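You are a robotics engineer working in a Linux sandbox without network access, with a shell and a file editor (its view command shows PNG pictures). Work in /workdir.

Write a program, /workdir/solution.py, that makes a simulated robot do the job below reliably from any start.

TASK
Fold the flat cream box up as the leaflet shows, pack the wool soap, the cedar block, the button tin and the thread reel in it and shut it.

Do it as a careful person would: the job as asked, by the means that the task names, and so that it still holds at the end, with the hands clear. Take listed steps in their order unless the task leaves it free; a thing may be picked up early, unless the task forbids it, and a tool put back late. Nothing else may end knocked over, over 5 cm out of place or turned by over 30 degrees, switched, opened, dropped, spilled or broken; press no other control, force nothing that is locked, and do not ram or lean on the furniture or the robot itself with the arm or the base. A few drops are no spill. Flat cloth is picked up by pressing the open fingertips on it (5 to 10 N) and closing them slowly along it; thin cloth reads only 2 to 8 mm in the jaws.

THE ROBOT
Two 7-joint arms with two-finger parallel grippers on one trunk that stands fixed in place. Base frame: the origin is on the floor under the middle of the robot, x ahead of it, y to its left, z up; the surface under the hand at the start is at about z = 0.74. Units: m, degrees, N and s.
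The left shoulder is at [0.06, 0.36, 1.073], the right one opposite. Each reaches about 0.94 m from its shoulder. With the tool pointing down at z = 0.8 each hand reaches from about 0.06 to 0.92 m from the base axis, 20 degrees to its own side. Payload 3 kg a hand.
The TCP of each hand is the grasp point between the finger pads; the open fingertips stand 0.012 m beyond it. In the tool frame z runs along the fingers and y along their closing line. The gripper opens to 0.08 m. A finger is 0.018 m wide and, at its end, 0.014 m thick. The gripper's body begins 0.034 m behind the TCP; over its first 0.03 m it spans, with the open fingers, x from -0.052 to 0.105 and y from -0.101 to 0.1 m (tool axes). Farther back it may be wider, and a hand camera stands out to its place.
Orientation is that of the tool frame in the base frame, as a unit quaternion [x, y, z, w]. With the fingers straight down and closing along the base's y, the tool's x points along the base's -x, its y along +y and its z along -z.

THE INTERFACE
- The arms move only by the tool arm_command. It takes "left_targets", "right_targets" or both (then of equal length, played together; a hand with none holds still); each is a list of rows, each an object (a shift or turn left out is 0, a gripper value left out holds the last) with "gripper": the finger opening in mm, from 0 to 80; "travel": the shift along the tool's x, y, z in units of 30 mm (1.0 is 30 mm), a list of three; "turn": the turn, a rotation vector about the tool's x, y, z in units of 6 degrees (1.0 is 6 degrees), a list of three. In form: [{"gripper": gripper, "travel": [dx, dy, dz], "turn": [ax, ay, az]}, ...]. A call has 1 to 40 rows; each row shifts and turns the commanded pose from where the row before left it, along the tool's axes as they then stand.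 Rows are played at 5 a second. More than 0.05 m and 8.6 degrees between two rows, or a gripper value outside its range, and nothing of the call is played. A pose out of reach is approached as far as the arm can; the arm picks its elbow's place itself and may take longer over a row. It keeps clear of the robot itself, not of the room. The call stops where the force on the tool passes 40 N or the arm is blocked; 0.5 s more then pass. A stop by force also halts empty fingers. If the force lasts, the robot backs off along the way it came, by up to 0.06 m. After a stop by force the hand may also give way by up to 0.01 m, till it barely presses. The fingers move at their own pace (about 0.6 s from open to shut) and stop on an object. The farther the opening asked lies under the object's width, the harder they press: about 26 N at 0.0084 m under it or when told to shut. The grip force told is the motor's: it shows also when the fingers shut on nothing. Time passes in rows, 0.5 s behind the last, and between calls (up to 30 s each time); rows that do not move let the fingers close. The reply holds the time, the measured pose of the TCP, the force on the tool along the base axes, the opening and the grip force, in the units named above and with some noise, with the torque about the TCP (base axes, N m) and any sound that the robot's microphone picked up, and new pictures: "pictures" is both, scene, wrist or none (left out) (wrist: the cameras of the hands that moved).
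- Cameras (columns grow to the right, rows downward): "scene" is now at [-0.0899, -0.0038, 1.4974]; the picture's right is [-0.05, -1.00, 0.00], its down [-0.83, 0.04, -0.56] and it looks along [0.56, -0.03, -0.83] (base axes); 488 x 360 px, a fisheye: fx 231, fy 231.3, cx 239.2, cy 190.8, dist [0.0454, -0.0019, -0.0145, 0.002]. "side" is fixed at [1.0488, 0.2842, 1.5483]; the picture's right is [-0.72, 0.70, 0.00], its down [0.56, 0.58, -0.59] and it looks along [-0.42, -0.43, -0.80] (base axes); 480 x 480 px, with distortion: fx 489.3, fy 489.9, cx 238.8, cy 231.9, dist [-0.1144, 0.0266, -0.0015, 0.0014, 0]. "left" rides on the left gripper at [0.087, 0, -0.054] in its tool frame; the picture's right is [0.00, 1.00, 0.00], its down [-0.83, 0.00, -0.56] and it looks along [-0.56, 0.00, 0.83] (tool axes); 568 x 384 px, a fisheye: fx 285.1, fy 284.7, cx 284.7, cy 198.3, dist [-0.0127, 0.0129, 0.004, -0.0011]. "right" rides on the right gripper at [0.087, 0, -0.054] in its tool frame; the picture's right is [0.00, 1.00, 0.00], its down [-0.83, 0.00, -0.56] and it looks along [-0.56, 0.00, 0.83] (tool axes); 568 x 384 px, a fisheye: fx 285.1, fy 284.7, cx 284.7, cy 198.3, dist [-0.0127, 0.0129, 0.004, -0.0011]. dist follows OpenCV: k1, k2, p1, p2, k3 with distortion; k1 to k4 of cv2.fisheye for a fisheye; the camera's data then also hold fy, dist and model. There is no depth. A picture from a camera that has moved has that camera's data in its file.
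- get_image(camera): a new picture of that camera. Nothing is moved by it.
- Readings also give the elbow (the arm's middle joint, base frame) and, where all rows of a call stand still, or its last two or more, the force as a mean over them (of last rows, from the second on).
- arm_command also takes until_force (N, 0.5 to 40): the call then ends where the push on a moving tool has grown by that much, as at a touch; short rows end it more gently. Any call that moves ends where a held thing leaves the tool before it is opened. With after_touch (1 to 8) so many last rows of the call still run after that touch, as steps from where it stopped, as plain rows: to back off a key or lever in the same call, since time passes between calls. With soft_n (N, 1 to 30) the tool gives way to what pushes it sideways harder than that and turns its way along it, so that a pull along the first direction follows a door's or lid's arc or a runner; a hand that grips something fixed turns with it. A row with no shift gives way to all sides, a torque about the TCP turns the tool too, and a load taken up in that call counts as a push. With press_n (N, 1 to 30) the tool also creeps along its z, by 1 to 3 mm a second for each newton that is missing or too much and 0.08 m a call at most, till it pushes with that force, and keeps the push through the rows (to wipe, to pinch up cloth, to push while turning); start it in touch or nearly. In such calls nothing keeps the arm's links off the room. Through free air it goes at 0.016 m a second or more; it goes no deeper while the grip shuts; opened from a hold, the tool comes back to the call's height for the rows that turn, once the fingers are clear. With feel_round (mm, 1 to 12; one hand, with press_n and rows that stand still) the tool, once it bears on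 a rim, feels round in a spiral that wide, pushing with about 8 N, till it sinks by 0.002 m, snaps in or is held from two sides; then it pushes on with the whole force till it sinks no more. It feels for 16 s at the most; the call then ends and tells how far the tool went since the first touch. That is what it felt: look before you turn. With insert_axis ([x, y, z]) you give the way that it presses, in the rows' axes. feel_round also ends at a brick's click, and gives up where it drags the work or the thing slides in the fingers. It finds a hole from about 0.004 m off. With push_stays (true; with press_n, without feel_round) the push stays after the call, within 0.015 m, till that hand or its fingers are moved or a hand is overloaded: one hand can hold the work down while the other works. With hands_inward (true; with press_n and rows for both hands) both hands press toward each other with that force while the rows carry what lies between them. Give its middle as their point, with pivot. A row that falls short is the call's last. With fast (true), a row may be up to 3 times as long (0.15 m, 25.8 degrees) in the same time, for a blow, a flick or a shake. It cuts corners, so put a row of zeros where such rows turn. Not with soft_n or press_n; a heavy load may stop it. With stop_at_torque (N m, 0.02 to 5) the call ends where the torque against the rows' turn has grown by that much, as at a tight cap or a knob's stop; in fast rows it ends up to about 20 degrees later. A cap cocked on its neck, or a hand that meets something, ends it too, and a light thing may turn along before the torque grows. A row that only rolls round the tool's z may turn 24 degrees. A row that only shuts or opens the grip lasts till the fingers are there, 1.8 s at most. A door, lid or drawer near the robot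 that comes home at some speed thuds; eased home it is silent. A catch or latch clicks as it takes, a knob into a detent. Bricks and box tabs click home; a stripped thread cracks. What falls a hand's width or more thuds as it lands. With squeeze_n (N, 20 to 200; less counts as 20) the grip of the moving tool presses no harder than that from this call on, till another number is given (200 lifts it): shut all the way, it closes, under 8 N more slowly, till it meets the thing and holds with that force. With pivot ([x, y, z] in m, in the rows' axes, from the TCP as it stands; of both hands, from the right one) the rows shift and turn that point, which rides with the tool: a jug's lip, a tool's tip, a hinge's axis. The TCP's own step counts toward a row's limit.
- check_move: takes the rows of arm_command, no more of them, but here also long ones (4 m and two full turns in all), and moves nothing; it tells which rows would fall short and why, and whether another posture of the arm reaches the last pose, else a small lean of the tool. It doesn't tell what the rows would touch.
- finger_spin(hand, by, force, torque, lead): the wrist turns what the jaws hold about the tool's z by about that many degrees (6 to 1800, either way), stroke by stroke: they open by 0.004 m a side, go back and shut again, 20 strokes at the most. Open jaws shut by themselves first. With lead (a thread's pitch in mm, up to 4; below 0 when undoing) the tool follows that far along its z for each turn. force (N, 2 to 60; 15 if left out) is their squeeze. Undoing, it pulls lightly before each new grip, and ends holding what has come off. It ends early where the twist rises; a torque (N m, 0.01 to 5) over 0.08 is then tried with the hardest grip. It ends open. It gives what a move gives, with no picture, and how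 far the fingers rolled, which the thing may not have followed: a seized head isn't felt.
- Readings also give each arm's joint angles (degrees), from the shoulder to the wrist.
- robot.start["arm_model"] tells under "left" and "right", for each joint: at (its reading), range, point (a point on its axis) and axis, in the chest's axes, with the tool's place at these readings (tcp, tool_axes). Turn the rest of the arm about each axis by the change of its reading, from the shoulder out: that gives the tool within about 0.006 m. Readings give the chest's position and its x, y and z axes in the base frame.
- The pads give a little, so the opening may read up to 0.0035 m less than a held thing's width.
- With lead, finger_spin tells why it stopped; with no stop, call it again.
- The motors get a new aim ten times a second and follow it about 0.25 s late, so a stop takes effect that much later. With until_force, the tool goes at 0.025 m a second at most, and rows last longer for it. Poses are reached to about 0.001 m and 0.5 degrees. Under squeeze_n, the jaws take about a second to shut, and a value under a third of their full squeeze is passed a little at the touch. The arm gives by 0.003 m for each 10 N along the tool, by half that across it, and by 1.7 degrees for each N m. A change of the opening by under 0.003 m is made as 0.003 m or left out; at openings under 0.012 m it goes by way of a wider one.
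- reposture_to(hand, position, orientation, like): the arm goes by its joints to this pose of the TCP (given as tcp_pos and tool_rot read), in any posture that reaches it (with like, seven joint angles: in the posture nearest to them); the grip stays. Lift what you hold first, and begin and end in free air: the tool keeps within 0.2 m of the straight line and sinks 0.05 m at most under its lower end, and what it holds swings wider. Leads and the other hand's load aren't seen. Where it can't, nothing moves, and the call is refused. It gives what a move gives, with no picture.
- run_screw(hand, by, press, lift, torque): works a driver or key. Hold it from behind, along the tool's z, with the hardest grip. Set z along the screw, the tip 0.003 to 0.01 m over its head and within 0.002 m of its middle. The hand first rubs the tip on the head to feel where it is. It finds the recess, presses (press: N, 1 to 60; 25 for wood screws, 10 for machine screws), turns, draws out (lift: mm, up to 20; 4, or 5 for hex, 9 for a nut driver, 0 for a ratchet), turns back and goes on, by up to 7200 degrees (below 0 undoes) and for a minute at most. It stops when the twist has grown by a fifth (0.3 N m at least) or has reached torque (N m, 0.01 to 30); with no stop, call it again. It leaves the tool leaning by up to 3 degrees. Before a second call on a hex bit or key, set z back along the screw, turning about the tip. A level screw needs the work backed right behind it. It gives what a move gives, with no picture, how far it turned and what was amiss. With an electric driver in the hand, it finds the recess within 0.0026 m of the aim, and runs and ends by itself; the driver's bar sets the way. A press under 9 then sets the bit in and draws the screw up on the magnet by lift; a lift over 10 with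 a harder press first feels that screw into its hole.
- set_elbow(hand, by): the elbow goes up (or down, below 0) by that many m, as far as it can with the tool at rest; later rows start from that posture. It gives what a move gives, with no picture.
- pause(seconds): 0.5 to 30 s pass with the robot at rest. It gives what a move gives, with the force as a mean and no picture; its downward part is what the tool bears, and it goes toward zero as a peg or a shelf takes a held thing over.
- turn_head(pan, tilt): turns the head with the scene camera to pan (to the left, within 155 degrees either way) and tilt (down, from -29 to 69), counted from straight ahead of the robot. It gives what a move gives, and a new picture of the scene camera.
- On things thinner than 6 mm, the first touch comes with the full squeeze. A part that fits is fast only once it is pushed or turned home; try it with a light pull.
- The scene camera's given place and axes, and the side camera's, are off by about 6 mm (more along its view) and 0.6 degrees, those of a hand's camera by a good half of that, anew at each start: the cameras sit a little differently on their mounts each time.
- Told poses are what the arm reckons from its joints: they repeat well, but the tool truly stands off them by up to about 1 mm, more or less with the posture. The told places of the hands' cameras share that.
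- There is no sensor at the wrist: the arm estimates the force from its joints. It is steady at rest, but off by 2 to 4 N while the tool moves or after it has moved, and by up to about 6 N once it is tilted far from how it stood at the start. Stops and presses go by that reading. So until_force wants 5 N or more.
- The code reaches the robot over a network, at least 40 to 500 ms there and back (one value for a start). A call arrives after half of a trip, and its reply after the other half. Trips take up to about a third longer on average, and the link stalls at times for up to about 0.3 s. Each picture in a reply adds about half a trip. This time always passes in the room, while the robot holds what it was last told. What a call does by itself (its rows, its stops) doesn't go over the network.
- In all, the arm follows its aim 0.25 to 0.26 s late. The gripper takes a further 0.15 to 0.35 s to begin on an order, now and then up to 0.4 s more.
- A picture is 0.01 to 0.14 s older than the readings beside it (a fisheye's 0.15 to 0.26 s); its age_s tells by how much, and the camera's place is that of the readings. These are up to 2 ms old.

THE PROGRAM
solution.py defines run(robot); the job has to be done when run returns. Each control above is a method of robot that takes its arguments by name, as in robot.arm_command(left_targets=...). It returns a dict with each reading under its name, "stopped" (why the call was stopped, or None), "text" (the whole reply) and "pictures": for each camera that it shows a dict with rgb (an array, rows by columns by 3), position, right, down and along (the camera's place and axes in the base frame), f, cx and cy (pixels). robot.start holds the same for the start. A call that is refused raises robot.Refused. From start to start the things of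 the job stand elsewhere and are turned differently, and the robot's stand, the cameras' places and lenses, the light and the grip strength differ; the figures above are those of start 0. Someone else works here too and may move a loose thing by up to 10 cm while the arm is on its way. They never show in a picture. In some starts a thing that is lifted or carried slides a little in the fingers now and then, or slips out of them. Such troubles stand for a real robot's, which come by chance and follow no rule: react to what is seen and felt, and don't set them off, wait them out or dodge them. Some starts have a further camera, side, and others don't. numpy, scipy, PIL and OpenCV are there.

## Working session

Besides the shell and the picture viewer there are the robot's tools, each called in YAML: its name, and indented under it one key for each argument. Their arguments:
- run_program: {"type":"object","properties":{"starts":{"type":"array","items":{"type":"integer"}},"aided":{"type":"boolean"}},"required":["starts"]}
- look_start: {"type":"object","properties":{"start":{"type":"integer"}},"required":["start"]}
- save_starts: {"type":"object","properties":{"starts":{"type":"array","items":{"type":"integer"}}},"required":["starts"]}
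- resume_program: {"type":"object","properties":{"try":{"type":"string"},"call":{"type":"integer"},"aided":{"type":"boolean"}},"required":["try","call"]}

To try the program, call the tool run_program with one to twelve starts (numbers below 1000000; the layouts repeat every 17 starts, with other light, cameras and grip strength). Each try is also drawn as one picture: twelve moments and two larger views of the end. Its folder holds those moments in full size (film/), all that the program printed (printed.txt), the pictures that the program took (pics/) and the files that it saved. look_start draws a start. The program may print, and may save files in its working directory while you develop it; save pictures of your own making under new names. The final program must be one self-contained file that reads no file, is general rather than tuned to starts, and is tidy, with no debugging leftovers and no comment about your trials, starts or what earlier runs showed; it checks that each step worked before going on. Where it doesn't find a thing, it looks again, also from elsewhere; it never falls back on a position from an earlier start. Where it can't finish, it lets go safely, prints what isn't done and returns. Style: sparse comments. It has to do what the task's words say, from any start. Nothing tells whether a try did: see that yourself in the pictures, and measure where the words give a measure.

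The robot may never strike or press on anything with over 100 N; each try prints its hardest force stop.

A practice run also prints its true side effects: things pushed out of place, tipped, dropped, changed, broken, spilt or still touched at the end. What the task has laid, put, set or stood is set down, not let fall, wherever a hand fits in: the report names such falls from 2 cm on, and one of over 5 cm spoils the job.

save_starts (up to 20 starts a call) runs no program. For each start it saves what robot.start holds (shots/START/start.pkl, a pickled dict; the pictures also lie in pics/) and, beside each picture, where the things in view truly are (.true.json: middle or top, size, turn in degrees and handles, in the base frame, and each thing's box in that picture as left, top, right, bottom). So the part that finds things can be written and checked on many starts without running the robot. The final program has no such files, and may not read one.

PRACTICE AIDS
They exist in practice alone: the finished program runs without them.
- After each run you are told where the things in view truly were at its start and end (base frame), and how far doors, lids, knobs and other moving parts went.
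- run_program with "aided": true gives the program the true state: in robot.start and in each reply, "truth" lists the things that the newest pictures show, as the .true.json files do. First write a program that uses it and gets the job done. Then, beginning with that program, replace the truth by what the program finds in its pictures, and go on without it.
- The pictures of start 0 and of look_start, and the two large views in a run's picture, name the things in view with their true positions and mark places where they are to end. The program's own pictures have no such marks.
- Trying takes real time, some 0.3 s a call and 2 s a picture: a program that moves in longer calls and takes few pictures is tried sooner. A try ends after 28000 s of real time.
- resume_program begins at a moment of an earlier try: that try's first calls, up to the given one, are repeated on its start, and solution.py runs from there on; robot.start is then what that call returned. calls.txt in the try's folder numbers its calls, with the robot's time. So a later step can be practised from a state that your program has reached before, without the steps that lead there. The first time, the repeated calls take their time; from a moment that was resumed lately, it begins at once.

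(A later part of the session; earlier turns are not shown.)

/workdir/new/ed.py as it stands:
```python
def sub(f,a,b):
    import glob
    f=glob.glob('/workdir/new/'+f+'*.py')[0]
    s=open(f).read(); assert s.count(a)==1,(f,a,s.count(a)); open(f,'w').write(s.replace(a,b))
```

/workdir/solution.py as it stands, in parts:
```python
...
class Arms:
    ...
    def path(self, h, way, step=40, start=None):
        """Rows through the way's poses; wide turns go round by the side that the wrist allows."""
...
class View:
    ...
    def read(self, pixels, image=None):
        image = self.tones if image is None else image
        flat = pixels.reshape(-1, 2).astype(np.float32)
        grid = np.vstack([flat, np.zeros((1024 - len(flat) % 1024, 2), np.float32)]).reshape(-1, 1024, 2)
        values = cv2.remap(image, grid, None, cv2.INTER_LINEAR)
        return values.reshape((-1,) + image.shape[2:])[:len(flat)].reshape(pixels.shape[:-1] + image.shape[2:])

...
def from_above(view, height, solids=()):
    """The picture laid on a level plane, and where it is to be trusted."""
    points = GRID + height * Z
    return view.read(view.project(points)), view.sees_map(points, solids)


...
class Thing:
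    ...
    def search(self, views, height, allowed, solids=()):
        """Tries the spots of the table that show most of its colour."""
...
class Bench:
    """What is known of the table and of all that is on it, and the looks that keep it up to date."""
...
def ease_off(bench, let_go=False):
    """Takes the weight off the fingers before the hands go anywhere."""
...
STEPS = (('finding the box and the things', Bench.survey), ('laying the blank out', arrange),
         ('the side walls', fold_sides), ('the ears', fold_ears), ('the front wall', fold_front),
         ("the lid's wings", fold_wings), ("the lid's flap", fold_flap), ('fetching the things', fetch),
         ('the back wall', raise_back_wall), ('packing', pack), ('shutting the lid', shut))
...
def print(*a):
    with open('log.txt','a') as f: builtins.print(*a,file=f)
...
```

```bash
cd /workdir/new && cat > fin <<'EOF'
#!/usr/bin/env python3
import glob,os,ast,re,py_compile,collections
os.chdir('/workdir/new')
s='\n\n\n'.join(open(f).read().strip('\n') for f in sorted(glob.glob('p[0-9]_*.py')))+'\n'
open('../solution.py','w').write(s); py_compile.compile('../solution.py',doraise=True)
t=ast.parse(s)
loads=collections.Counter(); defs=set()
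for n in ast.walk(t):
    if isinstance(n,ast.Name):
        if isinstance(n.ctx,ast.Load): loads[n.id]+=1
        else: defs.add(n.id)
    elif isinstance(n,ast.Attribute):
        if isinstance(n.ctx,ast.Load): loads[n.attr]+=1
        else: defs.add(n.attr)
    elif isinstance(n,(ast.FunctionDef,ast.ClassDef)): defs.add(n.name)
    elif isinstance(n,(ast.Import,ast.ImportFrom)): defs|={a.asname or a.name for a in n.names}
print('unused:',[d for d in defs if not loads[d]])
for f in ast.walk(t):
    if isinstance(f,ast.FunctionDef):
        l={n.id for n in ast.walk(f) if isinstance(n,ast.Name) and isinstance(n.ctx,ast.Load)}
        st={n.id for n in ast.walk(f) if isinstance(n,ast.Name) and not isinstance(n.ctx,ast.Load)}|{a.arg for a in f.args.args}
        u=st-l-{'_','self'}
        if u: print(f.name,u)
print(len(s.splitlines()),'lines; longest',max(map(len,s.splitlines())),'; triple blanks',len(re.findall(r'\n\n\n\n',s)))
print([l for l in s.splitlines() if re.search(r'truth|open\(|pickle|imwrite|TODO|start \d',l)])
EOF
chmod +x fin
python3 - <<'EOF'
import sys; sys.path.insert(0,'/workdir/new')
from ed import sub
sub('p8','''    bench = Bench(robot)
    for done, (_, step) in enumerate(STEPS):
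        try:
            step(bench)
        except (Failed, Lost, robot.Refused) as trouble:
            print('Stopped: %s. Not done: %s.' % (trouble, ', '.join(name for name, _ in STEPS[done:])))
            break
''','''    bench = Bench(robot)
    for done, (_, step) in enumerate(STEPS):
        try:
            step(bench)
        except (Failed, Lost, robot.Refused) as trouble:
            print('Stopped: %s. Not done: %s.' % (trouble, ', '.join(name for name, _ in STEPS[done:])))
            ease_off(bench, let_go=True)
            break
''')
sub('p5','''    with contextlib.suppress(Failed):
        if let_go:''','''    with contextlib.suppress(Failed, bench.robot.Refused):
        if let_go:''')
EOF
./fin; cat sm | head -40; ls ../runs | tail -3; ls ../runs/123_*61* | head -20
```

```text
unused: ['__init__', '_']
fit_box {'fix'}
__init__ {'seen'}
action {'count'}
action {'count'}
1892 lines; longest 134 ; triple blanks 0
[]
#!/usr/bin/env python3
import sys,glob,os,re
n=int(sys.argv[1]) if len(sys.argv)>1 else 1
for d in sorted(sorted(glob.glob('/workdir/runs/*'),key=os.path.getmtime)[-n:]):
    print('===',d.split('/')[-1]); cur=[]; 
    if not os.path.exists(d+'/log.txt'): print(open(d+'/printed.txt').read()[-1500:]); continue
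    L=open(d+'/log.txt').readlines(); key=lambda l:re.match(r'\s*look (\d+) ag=(\S+)',l); best={}
    for i,l in enumerate(L):
        if key(l): best[key(l)[1]]=max(best.get(key(l)[1],('',0)),(key(l)[2],i))
    for l in [l for i,l in enumerate(L) if not key(l) or best[key(l)[1]][1]==i]:
        l=l.strip()
        m=re.match(r'look (\d+) ag=(\S+) at \[.*?\] \S+(?: err \[(.*?)\] (\S+))?(.*)',l)
        if m:
            e=[float(x) for x in (m[3] or '0').split()]; s=re.sub(r' [RL][bf]e=-\S+','',m[5]); s=re.sub(r'(-?\d+)\((-?\d+)\)',lambda k:k[1] if abs(int(k[1])-int(k[2]))<4 else k[0],s); s=re.sub(r' (rim|inner)=\S+| flap=\d+\(8.\)| [RL]side=8[0-3]','',s)
            if float(m[2])<0.3: cur+=[m[1]+'?']*(cur[-1:]!=[m[1]+'?']); continue
            if float(m[2])<0.58: s+=' ag'+m[2]
            if max(map(abs,e))>2.6: s+=' ERR%s'%e
            if s and not re.fullmatch(r" back=[34].( flap=\S+)?",s): cur.append(m[1]+s)
        elif l.startswith('carry'):
            m=re.match(r'carry (\d+) \w+ (\w+) (.)\w+ turn (\S+) tilt (\S+) lift (\S+) \d (.*) -> (.*) off (.*) err (.*)',l); 
            f=lambda s:','.join('%.0f'%float(x) for x in re.findall(r'-?\d+\.?\d*',s))
            cur.append(f'{m[1]} {m[2]} {m[3]}{m[4]}/{m[5]}/{m[6]} {f(m[7])} off {f(m[9])} e {f(m[10])}')
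        elif l.startswith('##'): w=l.split(); print(' ',w[1],w[3],' '.join(w[7:]),'|','; '.join(cur)); cur=[]
        elif 'held thing' in l and l.startswith('STOP'): cur.append('H'+l.split()[1])
        elif l.endswith('as the arm can: row 1') or 'row 1 (row 1: the wrist' in l: cur.append('R'+l.split()[1])
        elif ': stopped in row' not in l: cur.append(l.replace('heard: ','').replace(' hand out of reach, approached as far as the arm can','').replace('the force on the tool passed its limit at','').split('(the read')[0][:130])
    print('  ','; '.join(cur[:24]+cur[24:][-4:]))
os.system('date +%T')
123_start78
123_start79
123_start80
calls.txt
film
film.png
log.txt
look_079.pkl
look_089.pkl
look_098.pkl
look_107.pkl
look_111.pkl
look_135.pkl
look_159.pkl
look_181.pkl
look_207.pkl
look_210.pkl
look_231.pkl
look_272.pkl
look_277.pkl
look_301.pkl
look_326.pkl
look_352.pkl
```

```bash
cd /workdir/new && python3 - <<'EOF'
import sys; sys.path.insert(0,'/workdir/new')
from ed import sub
sub('p4','''        tones, seen = from_above(view, self.height)
''','''        tones = from_above(view, self.height)[0]
''')
EOF
./fin; cp ../solution.py final_v1.py; df -h /workdir | tail -1
```

```text
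unused: ['_', '__init__']
fit_box {'fix'}
action {'count'}
action {'count'}
1892 lines; longest 134 ; triple blanks 0
[]
/dev/vda        252G  6.6G   75G   9% /
```

run_program:
  starts: [106,115,117,118,102,103,104,105]

```text
start 106: the program ran to its end; ended at 962 s after 593 calls; force stops 0; side effects: none; picture: runs/124_start106/film.png
truly, at the start (base frame, m): flat cream box middle [0.627, 0.084, 0.741], turned -8.0 degrees; wool soap middle [0.792, -0.119, 0.749], turned 122.0 degrees; flat cream box inside top [0.628, 0.086, 0.743], turned -8.0 degrees; cedar block middle [0.829, 0.187, 0.749], turned -78.0 degrees; button tin middle [0.454, 0.202, 0.749], turned -39.0 degrees; thread reel middle [0.449, 0.06, 0.75], turned -165.0 degrees; flat cream box inner wall middle [0.608, -0.046, 0.741], turned to 0.0 degrees (shut 90.0, open 0.0); flat cream box wall top middle [0.611, -0.024, 0.741], turned to 0.0 degrees (shut 90.0, open 0.0); flat cream box left lid wing middle [0.562, 0.265, 0.741], turned to 0.0 degrees (shut 90.0, open 0.0); flat cream box front wall middle [0.615, -0.001, 0.741], turned to -0.0 degrees (shut 90.0, open 0.0); flat cream box lid middle [0.652, 0.249, 0.741], turned to -0.0 degrees (shut 90.0, open 0.0); flat cream box left back ear middle [0.54, 0.183, 0.741], turned to 0.0 degrees (shut 90.0, open 0.0); flat cream box right front ear middle [0.714, -0.018, 0.741], turned to -0.0 degrees (shut 90.0, open 0.0); flat cream box lid flap middle [0.663, 0.325, 0.741], turned to -0.0 degrees (shut 90.0, open 0.0); flat cream box left front ear middle [0.515, 0.012, 0.741], turned to 0.0 degrees (shut 90.0, open 0.0); flat cream box back wall middle [0.64, 0.169, 0.741], turned to -0.0 degrees (shut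 90.0, open 0.0)
truly, at the end (base frame, m): flat cream box middle [0.616, 0.026, 0.741], turned 0.0 degrees; wool soap middle [0.654, 0.017, 0.752], turned 180.0 degrees; flat cream box inside top [0.616, 0.028, 0.743], turned 0.0 degrees; cedar block middle [0.58, 0.014, 0.752], turned 0.0 degrees; button tin middle [0.585, 0.059, 0.752], turned 17.0 degrees; thread reel middle [0.648, 0.062, 0.753], turned -135.0 degrees; box leaflet middle [0.708, -0.378, 0.873], turned 167.0 degrees; flat cream box back wall middle [0.617, 0.094, 0.761], turned to 86.7 degrees (shut 90.0, open 0.0); flat cream box left back ear middle [0.557, 0.09, 0.761], turned to 89.2 degrees (shut 90.0, open 0.0); flat cream box right back ear middle [0.676, 0.089, 0.761], turned to 89.2 degrees (shut 90.0, open 0.0); flat cream box wall top middle [0.616, -0.037, 0.781], turned to 80.5 degrees (shut 90.0, open 0.0); flat cream box lid middle [0.617, 0.033, 0.781], turned to 93.1 degrees (shut 90.0, open 0.0)
truly, parts that move: flat cream box inner wall turns from 90 (shut) to 0 (open) degrees: 0 at the start, 0 to 101 on the way, 98.3 at the end; flat cream box wall top turns from 90 (shut) to 0 (open) degrees: 0 at the start, 0 to 98.6 on the way, 80.5 at the end; flat cream box left lid wing turns from 90 (shut) to 0 (open) degrees: 0 at the start, 0 to 160 on the way, 94.8 at the end; flat cream box front wall turns from 90 (shut) to 0 (open) degrees: -0 at the start, -0 to 90.9 on the way, 89.3 at the end; flat cream box lid turns from 90 (shut) to 0 (open) degrees: -0 at the start, -0 to 93.1 on the way, 93.1 at the end; flat cream box left back ear turns from 90 (shut) to 0 (open) degrees: 0 at the start, -46.1 to 156.2 on the way, 89.2 at the end; flat cream box right front ear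 turns from 90 (shut) to 0 (open) degrees: -0 at the start, -27.9 to 160 on the way, 89.5 at the end; flat cream box lid flap turns from 90 (shut) to 0 (open) degrees: -0 at the start, -0.3 to 100.7 on the way, 86.1 at the end
button tin: nothing in the fingers

start 115: the program ran to its end; ended at 1066 s after 655 calls; force stops 1, the hardest at 40 N; side effects: none; picture: runs/124_start115/film.png
truly, at the start (base frame, m): flat cream box middle [0.659, 0.004, 0.741], turned -172.0 degrees; wool soap middle [0.873, -0.105, 0.749], turned 100.0 degrees; flat cream box inside top [0.66, 0.002, 0.743], turned -172.0 degrees; cedar block middle [0.862, 0.055, 0.749], turned -151.0 degrees; button tin middle [0.529, 0.156, 0.749], turned -141.0 degrees; thread reel middle [0.451, 0.157, 0.75], turned -153.0 degrees; flat cream box right lid wing middle [0.591, -0.177, 0.741], turned to 0.0 degrees (shut 90.0, open 0.0); flat cream box right back ear middle [0.571, -0.094, 0.741], turned to 0.0 degrees (shut 90.0, open 0.0); box leaflet middle [0.63, -0.469, 0.873], turned -176.0 degrees; flat cream box lid flap middle [0.692, -0.238, 0.741], turned to 0.0 degrees (shut 90.0, open 0.0); flat cream box lid middle [0.682, -0.162, 0.741], turned to -0.0 degrees (shut 90.0, open 0.0); flat cream box inner wall middle [0.642, 0.134, 0.741], turned to 0.0 degrees (shut 90.0, open 0.0); flat cream box right side middle [0.559, -0.01, 0.741], turned to 0.0 degrees (shut 90.0, open 0.0); flat cream box back wall middle [0.671, -0.082, 0.741], turned to -0.0 degrees (shut 90.0, open 0.0); flat cream box wall top middle [0.645, 0.112, 0.741], turned to -0.0 degrees (shut 90.0, open 0.0); flat cream box front wall middle [0.648, 0.089, 0.741], turned to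 -0.0 degrees (shut 90.0, open 0.0)
truly, at the end (base frame, m): flat cream box middle [0.632, 0.05, 0.741], turned 179.0 degrees; wool soap middle [0.597, 0.058, 0.752], turned 179.0 degrees; flat cream box inside top [0.632, 0.048, 0.743], turned 179.0 degrees; cedar block middle [0.667, 0.06, 0.752], turned 179.0 degrees; button tin middle [0.662, 0.015, 0.752], turned -142.0 degrees; thread reel middle [0.599, 0.014, 0.753], turned -154.0 degrees; box leaflet middle [0.63, -0.469, 0.873], turned -176.0 degrees; flat cream box wall top middle [0.633, 0.114, 0.781], turned to 80.3 degrees (shut 90.0, open 0.0); flat cream box front wall middle [0.633, 0.117, 0.761], turned to 89.3 degrees (shut 90.0, open 0.0); flat cream box right front ear middle [0.576, 0.115, 0.76], turned to 89.5 degrees (shut 90.0, open 0.0); flat cream box inner wall middle [0.633, 0.11, 0.762], turned to 98.5 degrees (shut 90.0, open 0.0); flat cream box lid flap middle [0.633, 0.105, 0.765], turned to 85.9 degrees (shut 90.0, open 0.0); flat cream box left front ear middle [0.691, 0.112, 0.761], turned to 89.5 degrees (shut 90.0, open 0.0); flat cream box lid middle [0.632, 0.043, 0.78], turned to 93.3 degrees (shut 90.0, open 0.0)
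truly, parts that move: flat cream box right lid wing turns from 90 (shut) to 0 (open) degrees: 0 at the start, 0 to 157.3 on the way, 93 at the end; flat cream box right back ear turns from 90 (shut) to 0 (open) degrees: 0 at the start, -63.9 to 153.9 on the way, 89.4 at the end; flat cream box lid flap turns from 90 (shut) to 0 (open) degrees: 0 at the start, 0 to 102.1 on the way, 85.9 at the end; flat cream box lid turns from 90 (shut) to 0 (open) degrees: -0 at the start, -0 to 93.3 on the way, 93.3 at the end; flat cream box inner wall turns from 90 (shut) to 0 (open) degrees: 0 at the start, 0 to 106.5 on the way, 98.5 at the end; flat cream box right side turns from 90 (shut) to 0 (open) degrees: 0 at the start, 0 to 155.9 on the way, 91.7 at the end; flat cream box back wall turns from 90 (shut) to 0 (open) degrees: -0 at the start, -0.1 to 90.6 on the way, 86.7 at the end; flat cream box wall top turns from 90 (shut) to 0 (open) degrees: -0 at the start, -0 to 99 on the way, 80.3 at the end
folding the right side: stopped in row 10 (left hand): the force on the tool passed its limit at 40 N (the readings are from after the stop); the commanded pose is now the measured one

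start 117: the program ran to its end; ended at 875 s after 600 calls; force stops 0; side effects: none; picture: runs/124_start117/film.png
truly, at the start (base frame, m): flat cream box middle [0.684, 0.075, 0.741], turned 160.0 degrees; wool soap middle [0.853, -0.043, 0.749], turned 25.0 degrees; flat cream box inside top [0.683, 0.074, 0.743], turned 160.0 degrees; cedar block middle [0.878, 0.155, 0.749], turned -126.0 degrees; button tin middle [0.482, 0.121, 0.749], turned -70.0 degrees; thread reel middle [0.478, -0.025, 0.75], turned 47.0 degrees; box leaflet middle [0.641, -0.35, 0.873], turned 168.0 degrees; flat cream box lid flap middle [0.601, -0.154, 0.741], turned to 0.0 degrees (shut 90.0, open 0.0); flat cream box left lid wing middle [0.712, -0.115, 0.741], turned to 0.0 degrees (shut 90.0, open 0.0); flat cream box lid middle [0.627, -0.082, 0.741], turned to -0.0 degrees (shut 90.0, open 0.0); flat cream box right front ear middle [0.619, 0.192, 0.741], turned to -0.0 degrees (shut 90.0, open 0.0); flat cream box right side middle [0.589, 0.11, 0.741], turned to 0.0 degrees (shut 90.0, open 0.0); flat cream box right lid wing middle [0.54, -0.053, 0.741], turned to 0.0 degrees (shut 90.0, open 0.0); flat cream box wall top middle [0.721, 0.178, 0.741], turned to -0.0 degrees (shut 90.0, open 0.0); flat cream box inner wall middle [0.729, 0.199, 0.741], turned to 0.0 degrees (shut 90.0, open 0.0); flat cream box front wall middle [0.713, 0.156, 0.741], turned to -0.0 degrees (shut 90.0, open 0.0)
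truly, at the end (base frame, m): flat cream box middle [0.592, 0.159, 0.741], turned 179.0 degrees; wool soap middle [0.934, -0.038, 0.749], turned 24.0 degrees; flat cream box inside top [0.592, 0.158, 0.743], turned 179.0 degrees; cedar block middle [0.631, 0.17, 0.752], turned 180.0 degrees; button tin middle [0.464, -0.1, 0.749], turned -70.0 degrees; thread reel middle [0.837, 0.2, 0.75], turned 47.0 degrees; box leaflet middle [0.641, -0.35, 0.873], turned 168.0 degrees; flat cream box wall top middle [0.593, 0.223, 0.781], turned to 81.1 degrees (shut 90.0, open 0.0); flat cream box front wall middle [0.593, 0.226, 0.761], turned to 89.3 degrees (shut 90.0, open 0.0); flat cream box inner wall middle [0.593, 0.219, 0.762], turned to 97.8 degrees (shut 90.0, open 0.0); flat cream box left front ear middle [0.651, 0.222, 0.762], turned to 89.5 degrees (shut 90.0, open 0.0); flat cream box right front ear middle [0.536, 0.224, 0.76], turned to 89.5 degrees (shut 90.0, open 0.0); flat cream box left side middle [0.674, 0.158, 0.761], turned to 88.4 degrees (shut 90.0, open 0.0); flat cream box lid flap middle [0.589, -0.043, 0.849], turned to 45.3 degrees (shut 90.0, open 0.0); flat cream box right side middle [0.511, 0.161, 0.761], turned to 91.2 degrees (shut 90.0, open 0.0); flat cream box left back ear middle [0.651, 0.094, 0.761], turned to 88.0 degrees (shut 90.0, open 0.0)
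truly, parts that move: flat cream box lid flap turns from 90 (shut) to 0 (open) degrees: 0 at the start, 0 to 93.4 on the way, 45.3 at the end; flat cream box left lid wing turns from 90 (shut) to 0 (open) degrees: 0 at the start, 0 to 161.9 on the way, 96.7 at the end; flat cream box lid turns from 90 (shut) to 0 (open) degrees: -0 at the start, -0.1 to 11.9 on the way, 0.4 at the end; flat cream box right front ear turns from 90 (shut) to 0 (open) degrees: -0 at the start, -56.9 to 158.5 on the way, 89.5 at the end; flat cream box right side turns from 90 (shut) to 0 (open) degrees: 0 at the start, 0 to 153.8 on the way, 91.2 at the end; flat cream box right lid wing turns from 90 (shut) to 0 (open) degrees: 0 at the start, 0 to 155.8 on the way, 92.9 at the end; flat cream box wall top turns from 90 (shut) to 0 (open) degrees: -0 at the start, -0.4 to 98.7 on the way, 81.1 at the end; flat cream box inner wall turns from 90 (shut) to 0 (open) degrees: 0 at the start, -0.1 to 108.6 on the way, 97.8 at the end
wool soap: nothing in the fingers
fetching the wool soap: there is no way to move the wool soap
packing the wool soap: there is no way to move the wool soap
packing the wool soap: there is no way to move the wool soap
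packing the wool soap: there is no way to move the wool soap
packing the wool soap: there is no way to move the wool soap
packing the wool soap: there is no way to move the wool soap
packing the wool soap: there is no way to move the wool soap
packing the wool soap: there is no way to move the wool soap
packing the wool soap: there is no way to move the wool soap
packing the wool soap: there is no way to move the wool soap
packing the wool soap: there is no way to move the wool soap
packing the wool soap: there is no way to move the wool soap
packing the wool soap: there is no way to move the wool soap
packing the wool soap: there is no way to move the wool soap
packing the wool soap: there is no way to move the wool soap
packing the wool soap: there is no way to move the wool soap
packing the wool soap: there is no way to move the wool soap
packing the wool soap: there is no way to move the wool soap
packing the wool soap: there is no way to move the wool soap
packing the wool soap: there is no way to move the wool soap
packing the wool soap: there is no way to move the wool soap
packing the wool soap: there is no way to move the wool soap
packing the wool soap: there is no way to move the wool soap
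packing the wool soap: there is no way to move the wool soap
Stopped: the wool soap is not in the box. Not done: packing, shutting the lid.

start 118: the program ran to its end; ended at 917 s after 552 calls; force stops 1, the hardest at 40 N; side effects: none; picture: runs/124_start118/film.png
truly, at the start (base frame, m): flat cream box middle [0.567, 0.008, 0.741], turned -179.0 degrees; wool soap middle [0.74, 0.134, 0.749], turned 75.0 degrees; flat cream box inside top [0.567, 0.006, 0.743], turned -179.0 degrees; cedar block middle [0.742, -0.042, 0.749], turned -28.0 degrees; button tin middle [0.409, 0.18, 0.749], turned 114.0 degrees; thread reel middle [0.373, -0.077, 0.75], turned -69.0 degrees; box leaflet middle [0.586, -0.394, 0.873], turned 169.0 degrees; flat cream box left lid wing middle [0.662, -0.16, 0.741], turned to 0.0 degrees (shut 90.0, open 0.0); flat cream box lid flap middle [0.573, -0.236, 0.741], turned to 0.0 degrees (shut 90.0, open 0.0); flat cream box lid middle [0.571, -0.159, 0.741], turned to -0.0 degrees (shut 90.0, open 0.0); flat cream box left back ear middle [0.67, -0.075, 0.741], turned to 0.0 degrees (shut 90.0, open 0.0); flat cream box back wall middle [0.569, -0.079, 0.741], turned to -0.0 degrees (shut 90.0, open 0.0); flat cream box inner wall middle [0.564, 0.139, 0.741], turned to 0.0 degrees (shut 90.0, open 0.0); flat cream box right lid wing middle [0.48, -0.164, 0.741], turned to 0.0 degrees (shut 90.0, open 0.0); flat cream box wall top middle [0.565, 0.117, 0.741], turned to -0.0 degrees (shut 90.0, open 0.0); flat cream box right front ear middle [0.464, 0.093, 0.741], turned to -0.0 degrees (shut 90.0, open 0.0)
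truly, at the end (base frame, m): flat cream box middle [0.594, 0.113, 0.741], turned 177.0 degrees; wool soap middle [0.559, 0.123, 0.752], turned -2.0 degrees; flat cream box inside top [0.594, 0.111, 0.743], turned 177.0 degrees; cedar block middle [0.631, 0.123, 0.752], turned -3.0 degrees; button tin middle [0.623, 0.075, 0.752], turned 111.0 degrees; thread reel middle [0.562, 0.078, 0.753], turned -72.0 degrees; box leaflet middle [0.586, -0.394, 0.873], turned 169.0 degrees; flat cream box wall top middle [0.597, 0.176, 0.781], turned to 80.8 degrees (shut 90.0, open 0.0); flat cream box front wall middle [0.597, 0.18, 0.761], turned to 89.3 degrees (shut 90.0, open 0.0); flat cream box lid flap middle [0.597, 0.168, 0.767], turned to 86.6 degrees (shut 90.0, open 0.0); flat cream box inner wall middle [0.597, 0.173, 0.762], turned to 98.0 degrees (shut 90.0, open 0.0); flat cream box right front ear middle [0.54, 0.179, 0.761], turned to 89.5 degrees (shut 90.0, open 0.0); flat cream box left front ear middle [0.655, 0.174, 0.761], turned to 89.5 degrees (shut 90.0, open 0.0); flat cream box lid middle [0.594, 0.106, 0.781], turned to 92.5 degrees (shut 90.0, open 0.0); flat cream box right lid wing middle [0.518, 0.112, 0.767], turned to 93.9 degrees (shut 90.0, open 0.0); flat cream box left lid wing middle [0.669, 0.105, 0.767], turned to 95.7 degrees (shut 90.0, open 0.0)
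truly, parts that move: flat cream box left lid wing turns from 90 (shut) to 0 (open) degrees: 0 at the start, 0 to 161.8 on the way, 95.7 at the end; flat cream box lid flap turns from 90 (shut) to 0 (open) degrees: 0 at the start, 0 to 108.4 on the way, 86.6 at the end; flat cream box lid turns from 90 (shut) to 0 (open) degrees: -0 at the start, -0 to 92.5 on the way, 92.5 at the end; flat cream box left back ear turns from 90 (shut) to 0 (open) degrees: 0 at the start, -30.6 to 153.5 on the way, 89.2 at the end; flat cream box back wall turns from 90 (shut) to 0 (open) degrees: -0 at the start, -0.1 to 90.6 on the way, 86.7 at the end; flat cream box inner wall turns from 90 (shut) to 0 (open) degrees: 0 at the start, -0.1 to 102.9 on the way, 98 at the end; flat cream box right lid wing turns from 90 (shut) to 0 (open) degrees: 0 at the start, 0 to 158.7 on the way, 93.9 at the end; flat cream box wall top turns from 90 (shut) to 0 (open) degrees: -0 at the start, -0 to 98.7 on the way, 80.8 at the end
wool soap: nothing in the fingers
folding the right side: stopped in row 3 (left hand): the force on the tool passed its limit at 40 N (the readings are from after the stop); the commanded pose is now the measured one

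start 102: the program ran to its end; ended at 959 s after 549 calls; force stops 0; side effects: none; picture: runs/124_start102/film.png
truly, at the start (base frame, m): flat cream box middle [0.593, -0.021, 0.741], turned -175.0 degrees; wool soap middle [0.826, 0.024, 0.749], turned -48.0 degrees; flat cream box inside top [0.593, -0.023, 0.743], turned -175.0 degrees; cedar block middle [0.783, -0.215, 0.749], turned -140.0 degrees; button tin middle [0.395, -0.03, 0.749], turned 49.0 degrees; thread reel middle [0.446, -0.148, 0.75], turned 32.0 degrees; box leaflet middle [0.661, -0.431, 0.873], turned -180.0 degrees; flat cream box lid flap middle [0.615, -0.264, 0.741], turned to 0.0 degrees (shut 90.0, open 0.0); flat cream box right front ear middle [0.485, 0.057, 0.741], turned to -0.0 degrees (shut 90.0, open 0.0); flat cream box inner wall middle [0.581, 0.11, 0.741], turned to 0.0 degrees (shut 90.0, open 0.0); flat cream box wall top middle [0.583, 0.088, 0.741], turned to -0.0 degrees (shut 90.0, open 0.0); flat cream box front wall middle [0.585, 0.065, 0.741], turned to -0.0 degrees (shut 90.0, open 0.0); flat cream box right lid wing middle [0.518, -0.198, 0.741], turned to 0.0 degrees (shut 90.0, open 0.0); flat cream box lid middle [0.608, -0.187, 0.741], turned to -0.0 degrees (shut 90.0, open 0.0); flat cream box right side middle [0.492, -0.03, 0.741], turned to 0.0 degrees (shut 90.0, open 0.0); flat cream box left lid wing middle [0.7, -0.182, 0.741], turned to 0.0 degrees (shut 90.0, open 0.0)
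truly, at the end (base frame, m): flat cream box middle [0.579, 0.054, 0.741], turned -179.0 degrees; wool soap middle [0.542, 0.061, 0.752], turned 1.0 degrees; flat cream box inside top [0.579, 0.052, 0.743], turned -179.0 degrees; cedar block middle [0.616, 0.064, 0.752], turned -179.0 degrees; button tin middle [0.61, 0.022, 0.752], turned 50.0 degrees; thread reel middle [0.546, 0.017, 0.753], turned -57.0 degrees; box leaflet middle [0.661, -0.431, 0.873], turned -180.0 degrees; flat cream box wall top middle [0.578, 0.118, 0.781], turned to 82.3 degrees (shut 90.0, open 0.0); flat cream box front wall middle [0.578, 0.121, 0.761], turned to 89.3 degrees (shut 90.0, open 0.0); flat cream box left front ear middle [0.635, 0.118, 0.761], turned to 89.5 degrees (shut 90.0, open 0.0); flat cream box inner wall middle [0.578, 0.114, 0.762], turned to 96.6 degrees (shut 90.0, open 0.0); flat cream box lid flap middle [0.578, 0.109, 0.765], turned to 85.8 degrees (shut 90.0, open 0.0); flat cream box right front ear middle [0.521, 0.117, 0.761], turned to 89.5 degrees (shut 90.0, open 0.0); flat cream box lid middle [0.579, 0.047, 0.78], turned to 93.4 degrees (shut 90.0, open 0.0)
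truly, parts that move: flat cream box lid flap turns from 90 (shut) to 0 (open) degrees: 0 at the start, 0 to 97.8 on the way, 85.8 at the end; flat cream box right front ear turns from 90 (shut) to 0 (open) degrees: -0 at the start, -51.7 to 159.7 on the way, 89.5 at the end; flat cream box inner wall turns from 90 (shut) to 0 (open) degrees: 0 at the start, -0.2 to 108.1 on the way, 96.6 at the end; flat cream box wall top turns from 90 (shut) to 0 (open) degrees: -0 at the start, -0.5 to 98.6 on the way, 82.3 at the end; flat cream box front wall turns from 90 (shut) to 0 (open) degrees: -0 at the start, -0 to 90.8 on the way, 89.3 at the end; flat cream box right lid wing turns from 90 (shut) to 0 (open) degrees: 0 at the start, 0 to 156.6 on the way, 92 at the end; flat cream box lid turns from 90 (shut) to 0 (open) degrees: -0 at the start, -0 to 93.4 on the way, 93.4 at the end; flat cream box right side turns from 90 (shut) to 0 (open) degrees: 0 at the start, 0 to 152.3 on the way, 90.2 at the end

start 103: the program ran to its end; ended at 964 s after 536 calls; force stops 0; side effects: none; picture: runs/124_start103/film.png
truly, at the start (base frame, m): flat cream box middle [0.626, -0.014, 0.741], turned -172.0 degrees; wool soap middle [0.839, -0.043, 0.749], turned 42.0 degrees; flat cream box inside top [0.627, -0.015, 0.743], turned -172.0 degrees; cedar block middle [0.793, 0.032, 0.749], turned -13.0 degrees; button tin middle [0.42, 0.098, 0.749], turned 77.0 degrees; thread reel middle [0.426, -0.133, 0.75], turned 128.0 degrees; box leaflet middle [0.614, -0.45, 0.873], turned -171.0 degrees; flat cream box lid flap middle [0.659, -0.255, 0.741], turned to 0.0 degrees (shut 90.0, open 0.0); flat cream box right lid wing middle [0.559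, -0.194, 0.741], turned to 0.0 degrees (shut 90.0, open 0.0); flat cream box inner wall middle [0.609, 0.117, 0.741], turned to 0.0 degrees (shut 90.0, open 0.0); flat cream box lid middle [0.649, -0.18, 0.741], turned to -0.0 degrees (shut 90.0, open 0.0); flat cream box wall top middle [0.612, 0.094, 0.741], turned to -0.0 degrees (shut 90.0, open 0.0); flat cream box front wall middle [0.615, 0.072, 0.741], turned to -0.0 degrees (shut 90.0, open 0.0); flat cream box left lid wing middle [0.74, -0.17, 0.741], turned to 0.0 degrees (shut 90.0, open 0.0); flat cream box right front ear middle [0.515, 0.059, 0.741], turned to -0.0 degrees (shut 90.0, open 0.0); flat cream box left front ear middle [0.715, 0.087, 0.741], turned to -0.0 degrees (shut 90.0, open 0.0)
truly, at the end (base frame, m): flat cream box middle [0.583, 0.052, 0.741], turned -179.0 degrees; wool soap middle [0.547, 0.058, 0.752], turned 2.0 degrees; flat cream box inside top [0.583, 0.05, 0.743], turned -179.0 degrees; cedar block middle [0.619, 0.062, 0.752], turned 2.0 degrees; button tin middle [0.615, 0.018, 0.752], turned 79.0 degrees; thread reel middle [0.551, 0.015, 0.753], turned 138.0 degrees; box leaflet middle [0.614, -0.45, 0.873], turned -171.0 degrees; flat cream box wall top middle [0.581, 0.116, 0.781], turned to 81.9 degrees (shut 90.0, open 0.0); flat cream box front wall middle [0.581, 0.119, 0.761], turned to 89.3 degrees (shut 90.0, open 0.0); flat cream box left front ear middle [0.639, 0.117, 0.761], turned to 89.5 degrees (shut 90.0, open 0.0); flat cream box inner wall middle [0.582, 0.112, 0.762], turned to 96.9 degrees (shut 90.0, open 0.0); flat cream box lid flap middle [0.582, 0.107, 0.764], turned to 85.4 degrees (shut 90.0, open 0.0); flat cream box right front ear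 middle [0.524, 0.114, 0.761], turned to 89.5 degrees (shut 90.0, open 0.0); flat cream box lid middle [0.583, 0.045, 0.78], turned to 93.8 degrees (shut 90.0, open 0.0)
truly, parts that move: flat cream box lid flap turns from 90 (shut) to 0 (open) degrees: 0 at the start, 0 to 97.6 on the way, 85.4 at the end; flat cream box right lid wing turns from 90 (shut) to 0 (open) degrees: 0 at the start, 0 to 160.6 on the way, 94.6 at the end; flat cream box inner wall turns from 90 (shut) to 0 (open) degrees: 0 at the start, 0 to 103.8 on the way, 96.9 at the end; flat cream box lid turns from 90 (shut) to 0 (open) degrees: -0 at the start, -0 to 93.8 on the way, 93.8 at the end; flat cream box wall top turns from 90 (shut) to 0 (open) degrees: -0 at the start, -0 to 98.5 on the way, 81.9 at the end; flat cream box front wall turns from 90 (shut) to 0 (open) degrees: -0 at the start, -0 to 90.8 on the way, 89.3 at the end; flat cream box left lid wing turns from 90 (shut) to 0 (open) degrees: 0 at the start, 0 to 163.8 on the way, 96.5 at the end; flat cream box right front ear turns from 90 (shut) to 0 (open) degrees: -0 at the start, -42 to 160.2 on the way, 89.5 at the end

start 104: the program ran to its end; ended at 1115 s after 575 calls; force stops 0; side effects: none; picture: runs/124_start104/film.png
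truly, at the start (base frame, m): flat cream box middle [0.574, 0.049, 0.741], turned -166.0 degrees; wool soap middle [0.779, -0.116, 0.749], turned -115.0 degrees; flat cream box inside top [0.574, 0.048, 0.743], turned -166.0 degrees; cedar block middle [0.876, 0.096, 0.749], turned 6.0 degrees; button tin middle [0.393, -0.112, 0.749], turned -81.0 degrees; thread reel middle [0.385, 0.127, 0.75], turned 25.0 degrees; box leaflet middle [0.567, -0.4, 0.873], turned 168.0 degrees; flat cream box inner wall middle [0.542, 0.177, 0.741], turned to 0.0 degrees (shut 90.0, open 0.0); flat cream box left front ear middle [0.651, 0.159, 0.741], turned to -0.0 degrees (shut 90.0, open 0.0); flat cream box wall top middle [0.548, 0.155, 0.741], turned to -0.0 degrees (shut 90.0, open 0.0); flat cream box front wall middle [0.553, 0.133, 0.741], turned to -0.0 degrees (shut 90.0, open 0.0); flat cream box right lid wing middle [0.526, -0.137, 0.741], turned to 0.0 degrees (shut 90.0, open 0.0); flat cream box lid flap middle [0.633, -0.187, 0.741], turned to 0.0 degrees (shut 90.0, open 0.0); flat cream box left side middle [0.672, 0.074, 0.741], turned to 0.0 degrees (shut 90.0, open 0.0); flat cream box lid middle [0.614, -0.113, 0.741], turned to -0.0 degrees (shut 90.0, open 0.0); flat cream box right front ear middle [0.455, 0.11, 0.741], turned to -0.0 degrees (shut 90.0, open 0.0)
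truly, at the end (base frame, m): flat cream box middle [0.574, 0.11, 0.741], turned -179.0 degrees; wool soap middle [0.536, 0.117, 0.752], turned 1.0 degrees; flat cream box inside top [0.574, 0.108, 0.743], turned -179.0 degrees; cedar block middle [0.61, 0.12, 0.752], turned 1.0 degrees; button tin middle [0.606, 0.076, 0.752], turned -140.0 degrees; thread reel middle [0.542, 0.073, 0.753], turned -34.0 degrees; box leaflet middle [0.567, -0.4, 0.873], turned 168.0 degrees; flat cream box wall top middle [0.573, 0.173, 0.781], turned to 80.5 degrees (shut 90.0, open 0.0); flat cream box front wall middle [0.573, 0.176, 0.761], turned to 89.3 degrees (shut 90.0, open 0.0); flat cream box left front ear middle [0.63, 0.174, 0.761], turned to 89.5 degrees (shut 90.0, open 0.0); flat cream box inner wall middle [0.573, 0.169, 0.762], turned to 98.3 degrees (shut 90.0, open 0.0); flat cream box lid flap middle [0.573, 0.165, 0.765], turned to 85.7 degrees (shut 90.0, open 0.0); flat cream box right front ear middle [0.516, 0.172, 0.76], turned to 89.5 degrees (shut 90.0, open 0.0); flat cream box lid middle [0.574, 0.102, 0.78], turned to 93.6 degrees (shut 90.0, open 0.0); flat cream box left lid wing middle [0.649, 0.106, 0.766], turned to 95.7 degrees (shut 90.0, open 0.0); flat cream box left side middle [0.656, 0.111, 0.761], turned to 89.0 degrees (shut 90.0, open 0.0)
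truly, parts that move: flat cream box inner wall turns from 90 (shut) to 0 (open) degrees: 0 at the start, -0.1 to 107.8 on the way, 98.3 at the end; flat cream box left front ear turns from 90 (shut) to 0 (open) degrees: -0 at the start, -27.9 to 157.6 on the way, 89.5 at the end; flat cream box wall top turns from 90 (shut) to 0 (open) degrees: -0 at the start, -0.4 to 98.8 on the way, 80.5 at the end; flat cream box front wall turns from 90 (shut) to 0 (open) degrees: -0 at the start, -0 to 90.8 on the way, 89.3 at the end; flat cream box right lid wing turns from 90 (shut) to 0 (open) degrees: 0 at the start, 0 to 158.9 on the way, 94.1 at the end; flat cream box lid flap turns from 90 (shut) to 0 (open) degrees: 0 at the start, 0 to 104.5 on the way, 85.7 at the end; flat cream box left side turns from 90 (shut) to 0 (open) degrees: 0 at the start, 0 to 146.4 on the way, 89 at the end; flat cream box lid turns from 90 (shut) to 0 (open) degrees: -0 at the start, -0.4 to 93.6 on the way, 93.6 at the end

start 105: the program ran to its end; ended at 956 s after 503 calls; force stops 0; side effects: none; picture: runs/124_start105/film.png
truly, at the start (base frame, m): flat cream box middle [0.524, -0.079, 0.741], turned 169.0 degrees; wool soap middle [0.826, -0.003, 0.749], turned -10.0 degrees; flat cream box inside top [0.524, -0.081, 0.743], turned 169.0 degrees; cedar block middle [0.705, -0.22, 0.749], turned 149.0 degrees; button tin middle [0.36, -0.013, 0.749], turned -80.0 degrees; thread reel middle [0.336, -0.148, 0.75], turned 123.0 degrees; flat cream box lid flap middle [0.476, -0.318, 0.741], turned to 0.0 degrees (shut 90.0, open 0.0); flat cream box lid middle [0.491, -0.243, 0.741], turned to -0.0 degrees (shut 90.0, open 0.0); flat cream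 box inner wall middle [0.55, 0.05, 0.741], turned to 0.0 degrees (shut 90.0, open 0.0); flat cream box wall top middle [0.545, 0.028, 0.741], turned to -0.0 degrees (shut 90.0, open 0.0); flat cream box left lid wing middle [0.58, -0.264, 0.741], turned to 0.0 degrees (shut 90.0, open 0.0); flat cream box right front ear middle [0.442, 0.026, 0.741], turned to -0.0 degrees (shut 90.0, open 0.0); flat cream box right lid wing middle [0.401, -0.228, 0.741], turned to 0.0 degrees (shut 90.0, open 0.0); flat cream box front wall middle [0.541, 0.005, 0.741], turned to -0.0 degrees (shut 90.0, open 0.0); flat cream box back wall middle [0.507, -0.164, 0.741], turned to -0.0 degrees (shut 90.0, open 0.0); flat cream box left back ear middle [0.606, -0.183, 0.741], turned to 0.0 degrees (shut 90.0, open 0.0)
truly, at the end (base frame, m): flat cream box middle [0.576, 0.013, 0.741], turned 180.0 degrees; wool soap middle [0.539, 0.021, 0.752], turned 0.0 degrees; flat cream box inside top [0.576, 0.011, 0.743], turned 180.0 degrees; cedar block middle [0.611, 0.024, 0.752], turned -180.0 degrees; button tin middle [0.608, -0.02, 0.752], turned -80.0 degrees; thread reel middle [0.545, -0.022, 0.753], turned 123.0 degrees; box leaflet middle [0.577, -0.581, 0.873], turned 179.0 degrees; flat cream box wall top middle [0.577, 0.077, 0.781], turned to 80.2 degrees (shut 90.0, open 0.0); flat cream box front wall middle [0.577, 0.08, 0.761], turned to 89.3 degrees (shut 90.0, open 0.0); flat cream box left front ear middle [0.634, 0.076, 0.761], turned to 89.5 degrees (shut 90.0, open 0.0); flat cream box inner wall middle [0.577, 0.073, 0.762], turned to 98.6 degrees (shut 90.0, open 0.0); flat cream box lid flap middle [0.577, 0.068, 0.765], turned to 86.0 degrees (shut 90.0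, open 0.0); flat cream box right front ear middle [0.519, 0.077, 0.761], turned to 89.5 degrees (shut 90.0, open 0.0)
truly, parts that move: flat cream box lid flap turns from 90 (shut) to 0 (open) degrees: 0 at the start, 0 to 105.6 on the way, 86 at the end; flat cream box lid turns from 90 (shut) to 0 (open) degrees: -0 at the start, -0 to 93.2 on the way, 93.2 at the end; flat cream box inner wall turns from 90 (shut) to 0 (open) degrees: 0 at the start, 0 to 109.2 on the way, 98.6 at the end; flat cream box wall top turns from 90 (shut) to 0 (open) degrees: -0 at the start, -0 to 98.4 on the way, 80.2 at the end; flat cream box left lid wing turns from 90 (shut) to 0 (open) degrees: 0 at the start, 0 to 162.8 on the way, 96.4 at the end; flat cream box right front ear turns from 90 (shut) to 0 (open) degrees: -0 at the start, -52.3 to 156.2 on the way, 89.5 at the end; flat cream box right lid wing turns from 90 (shut) to 0 (open) degrees: 0 at the start, 0 to 160.6 on the way, 95.1 at the end; flat cream box front wall turns from 90 (shut) to 0 (open) degrees: -0 at the start, -0 to 89.9 on the way, 89.3 at the end
```

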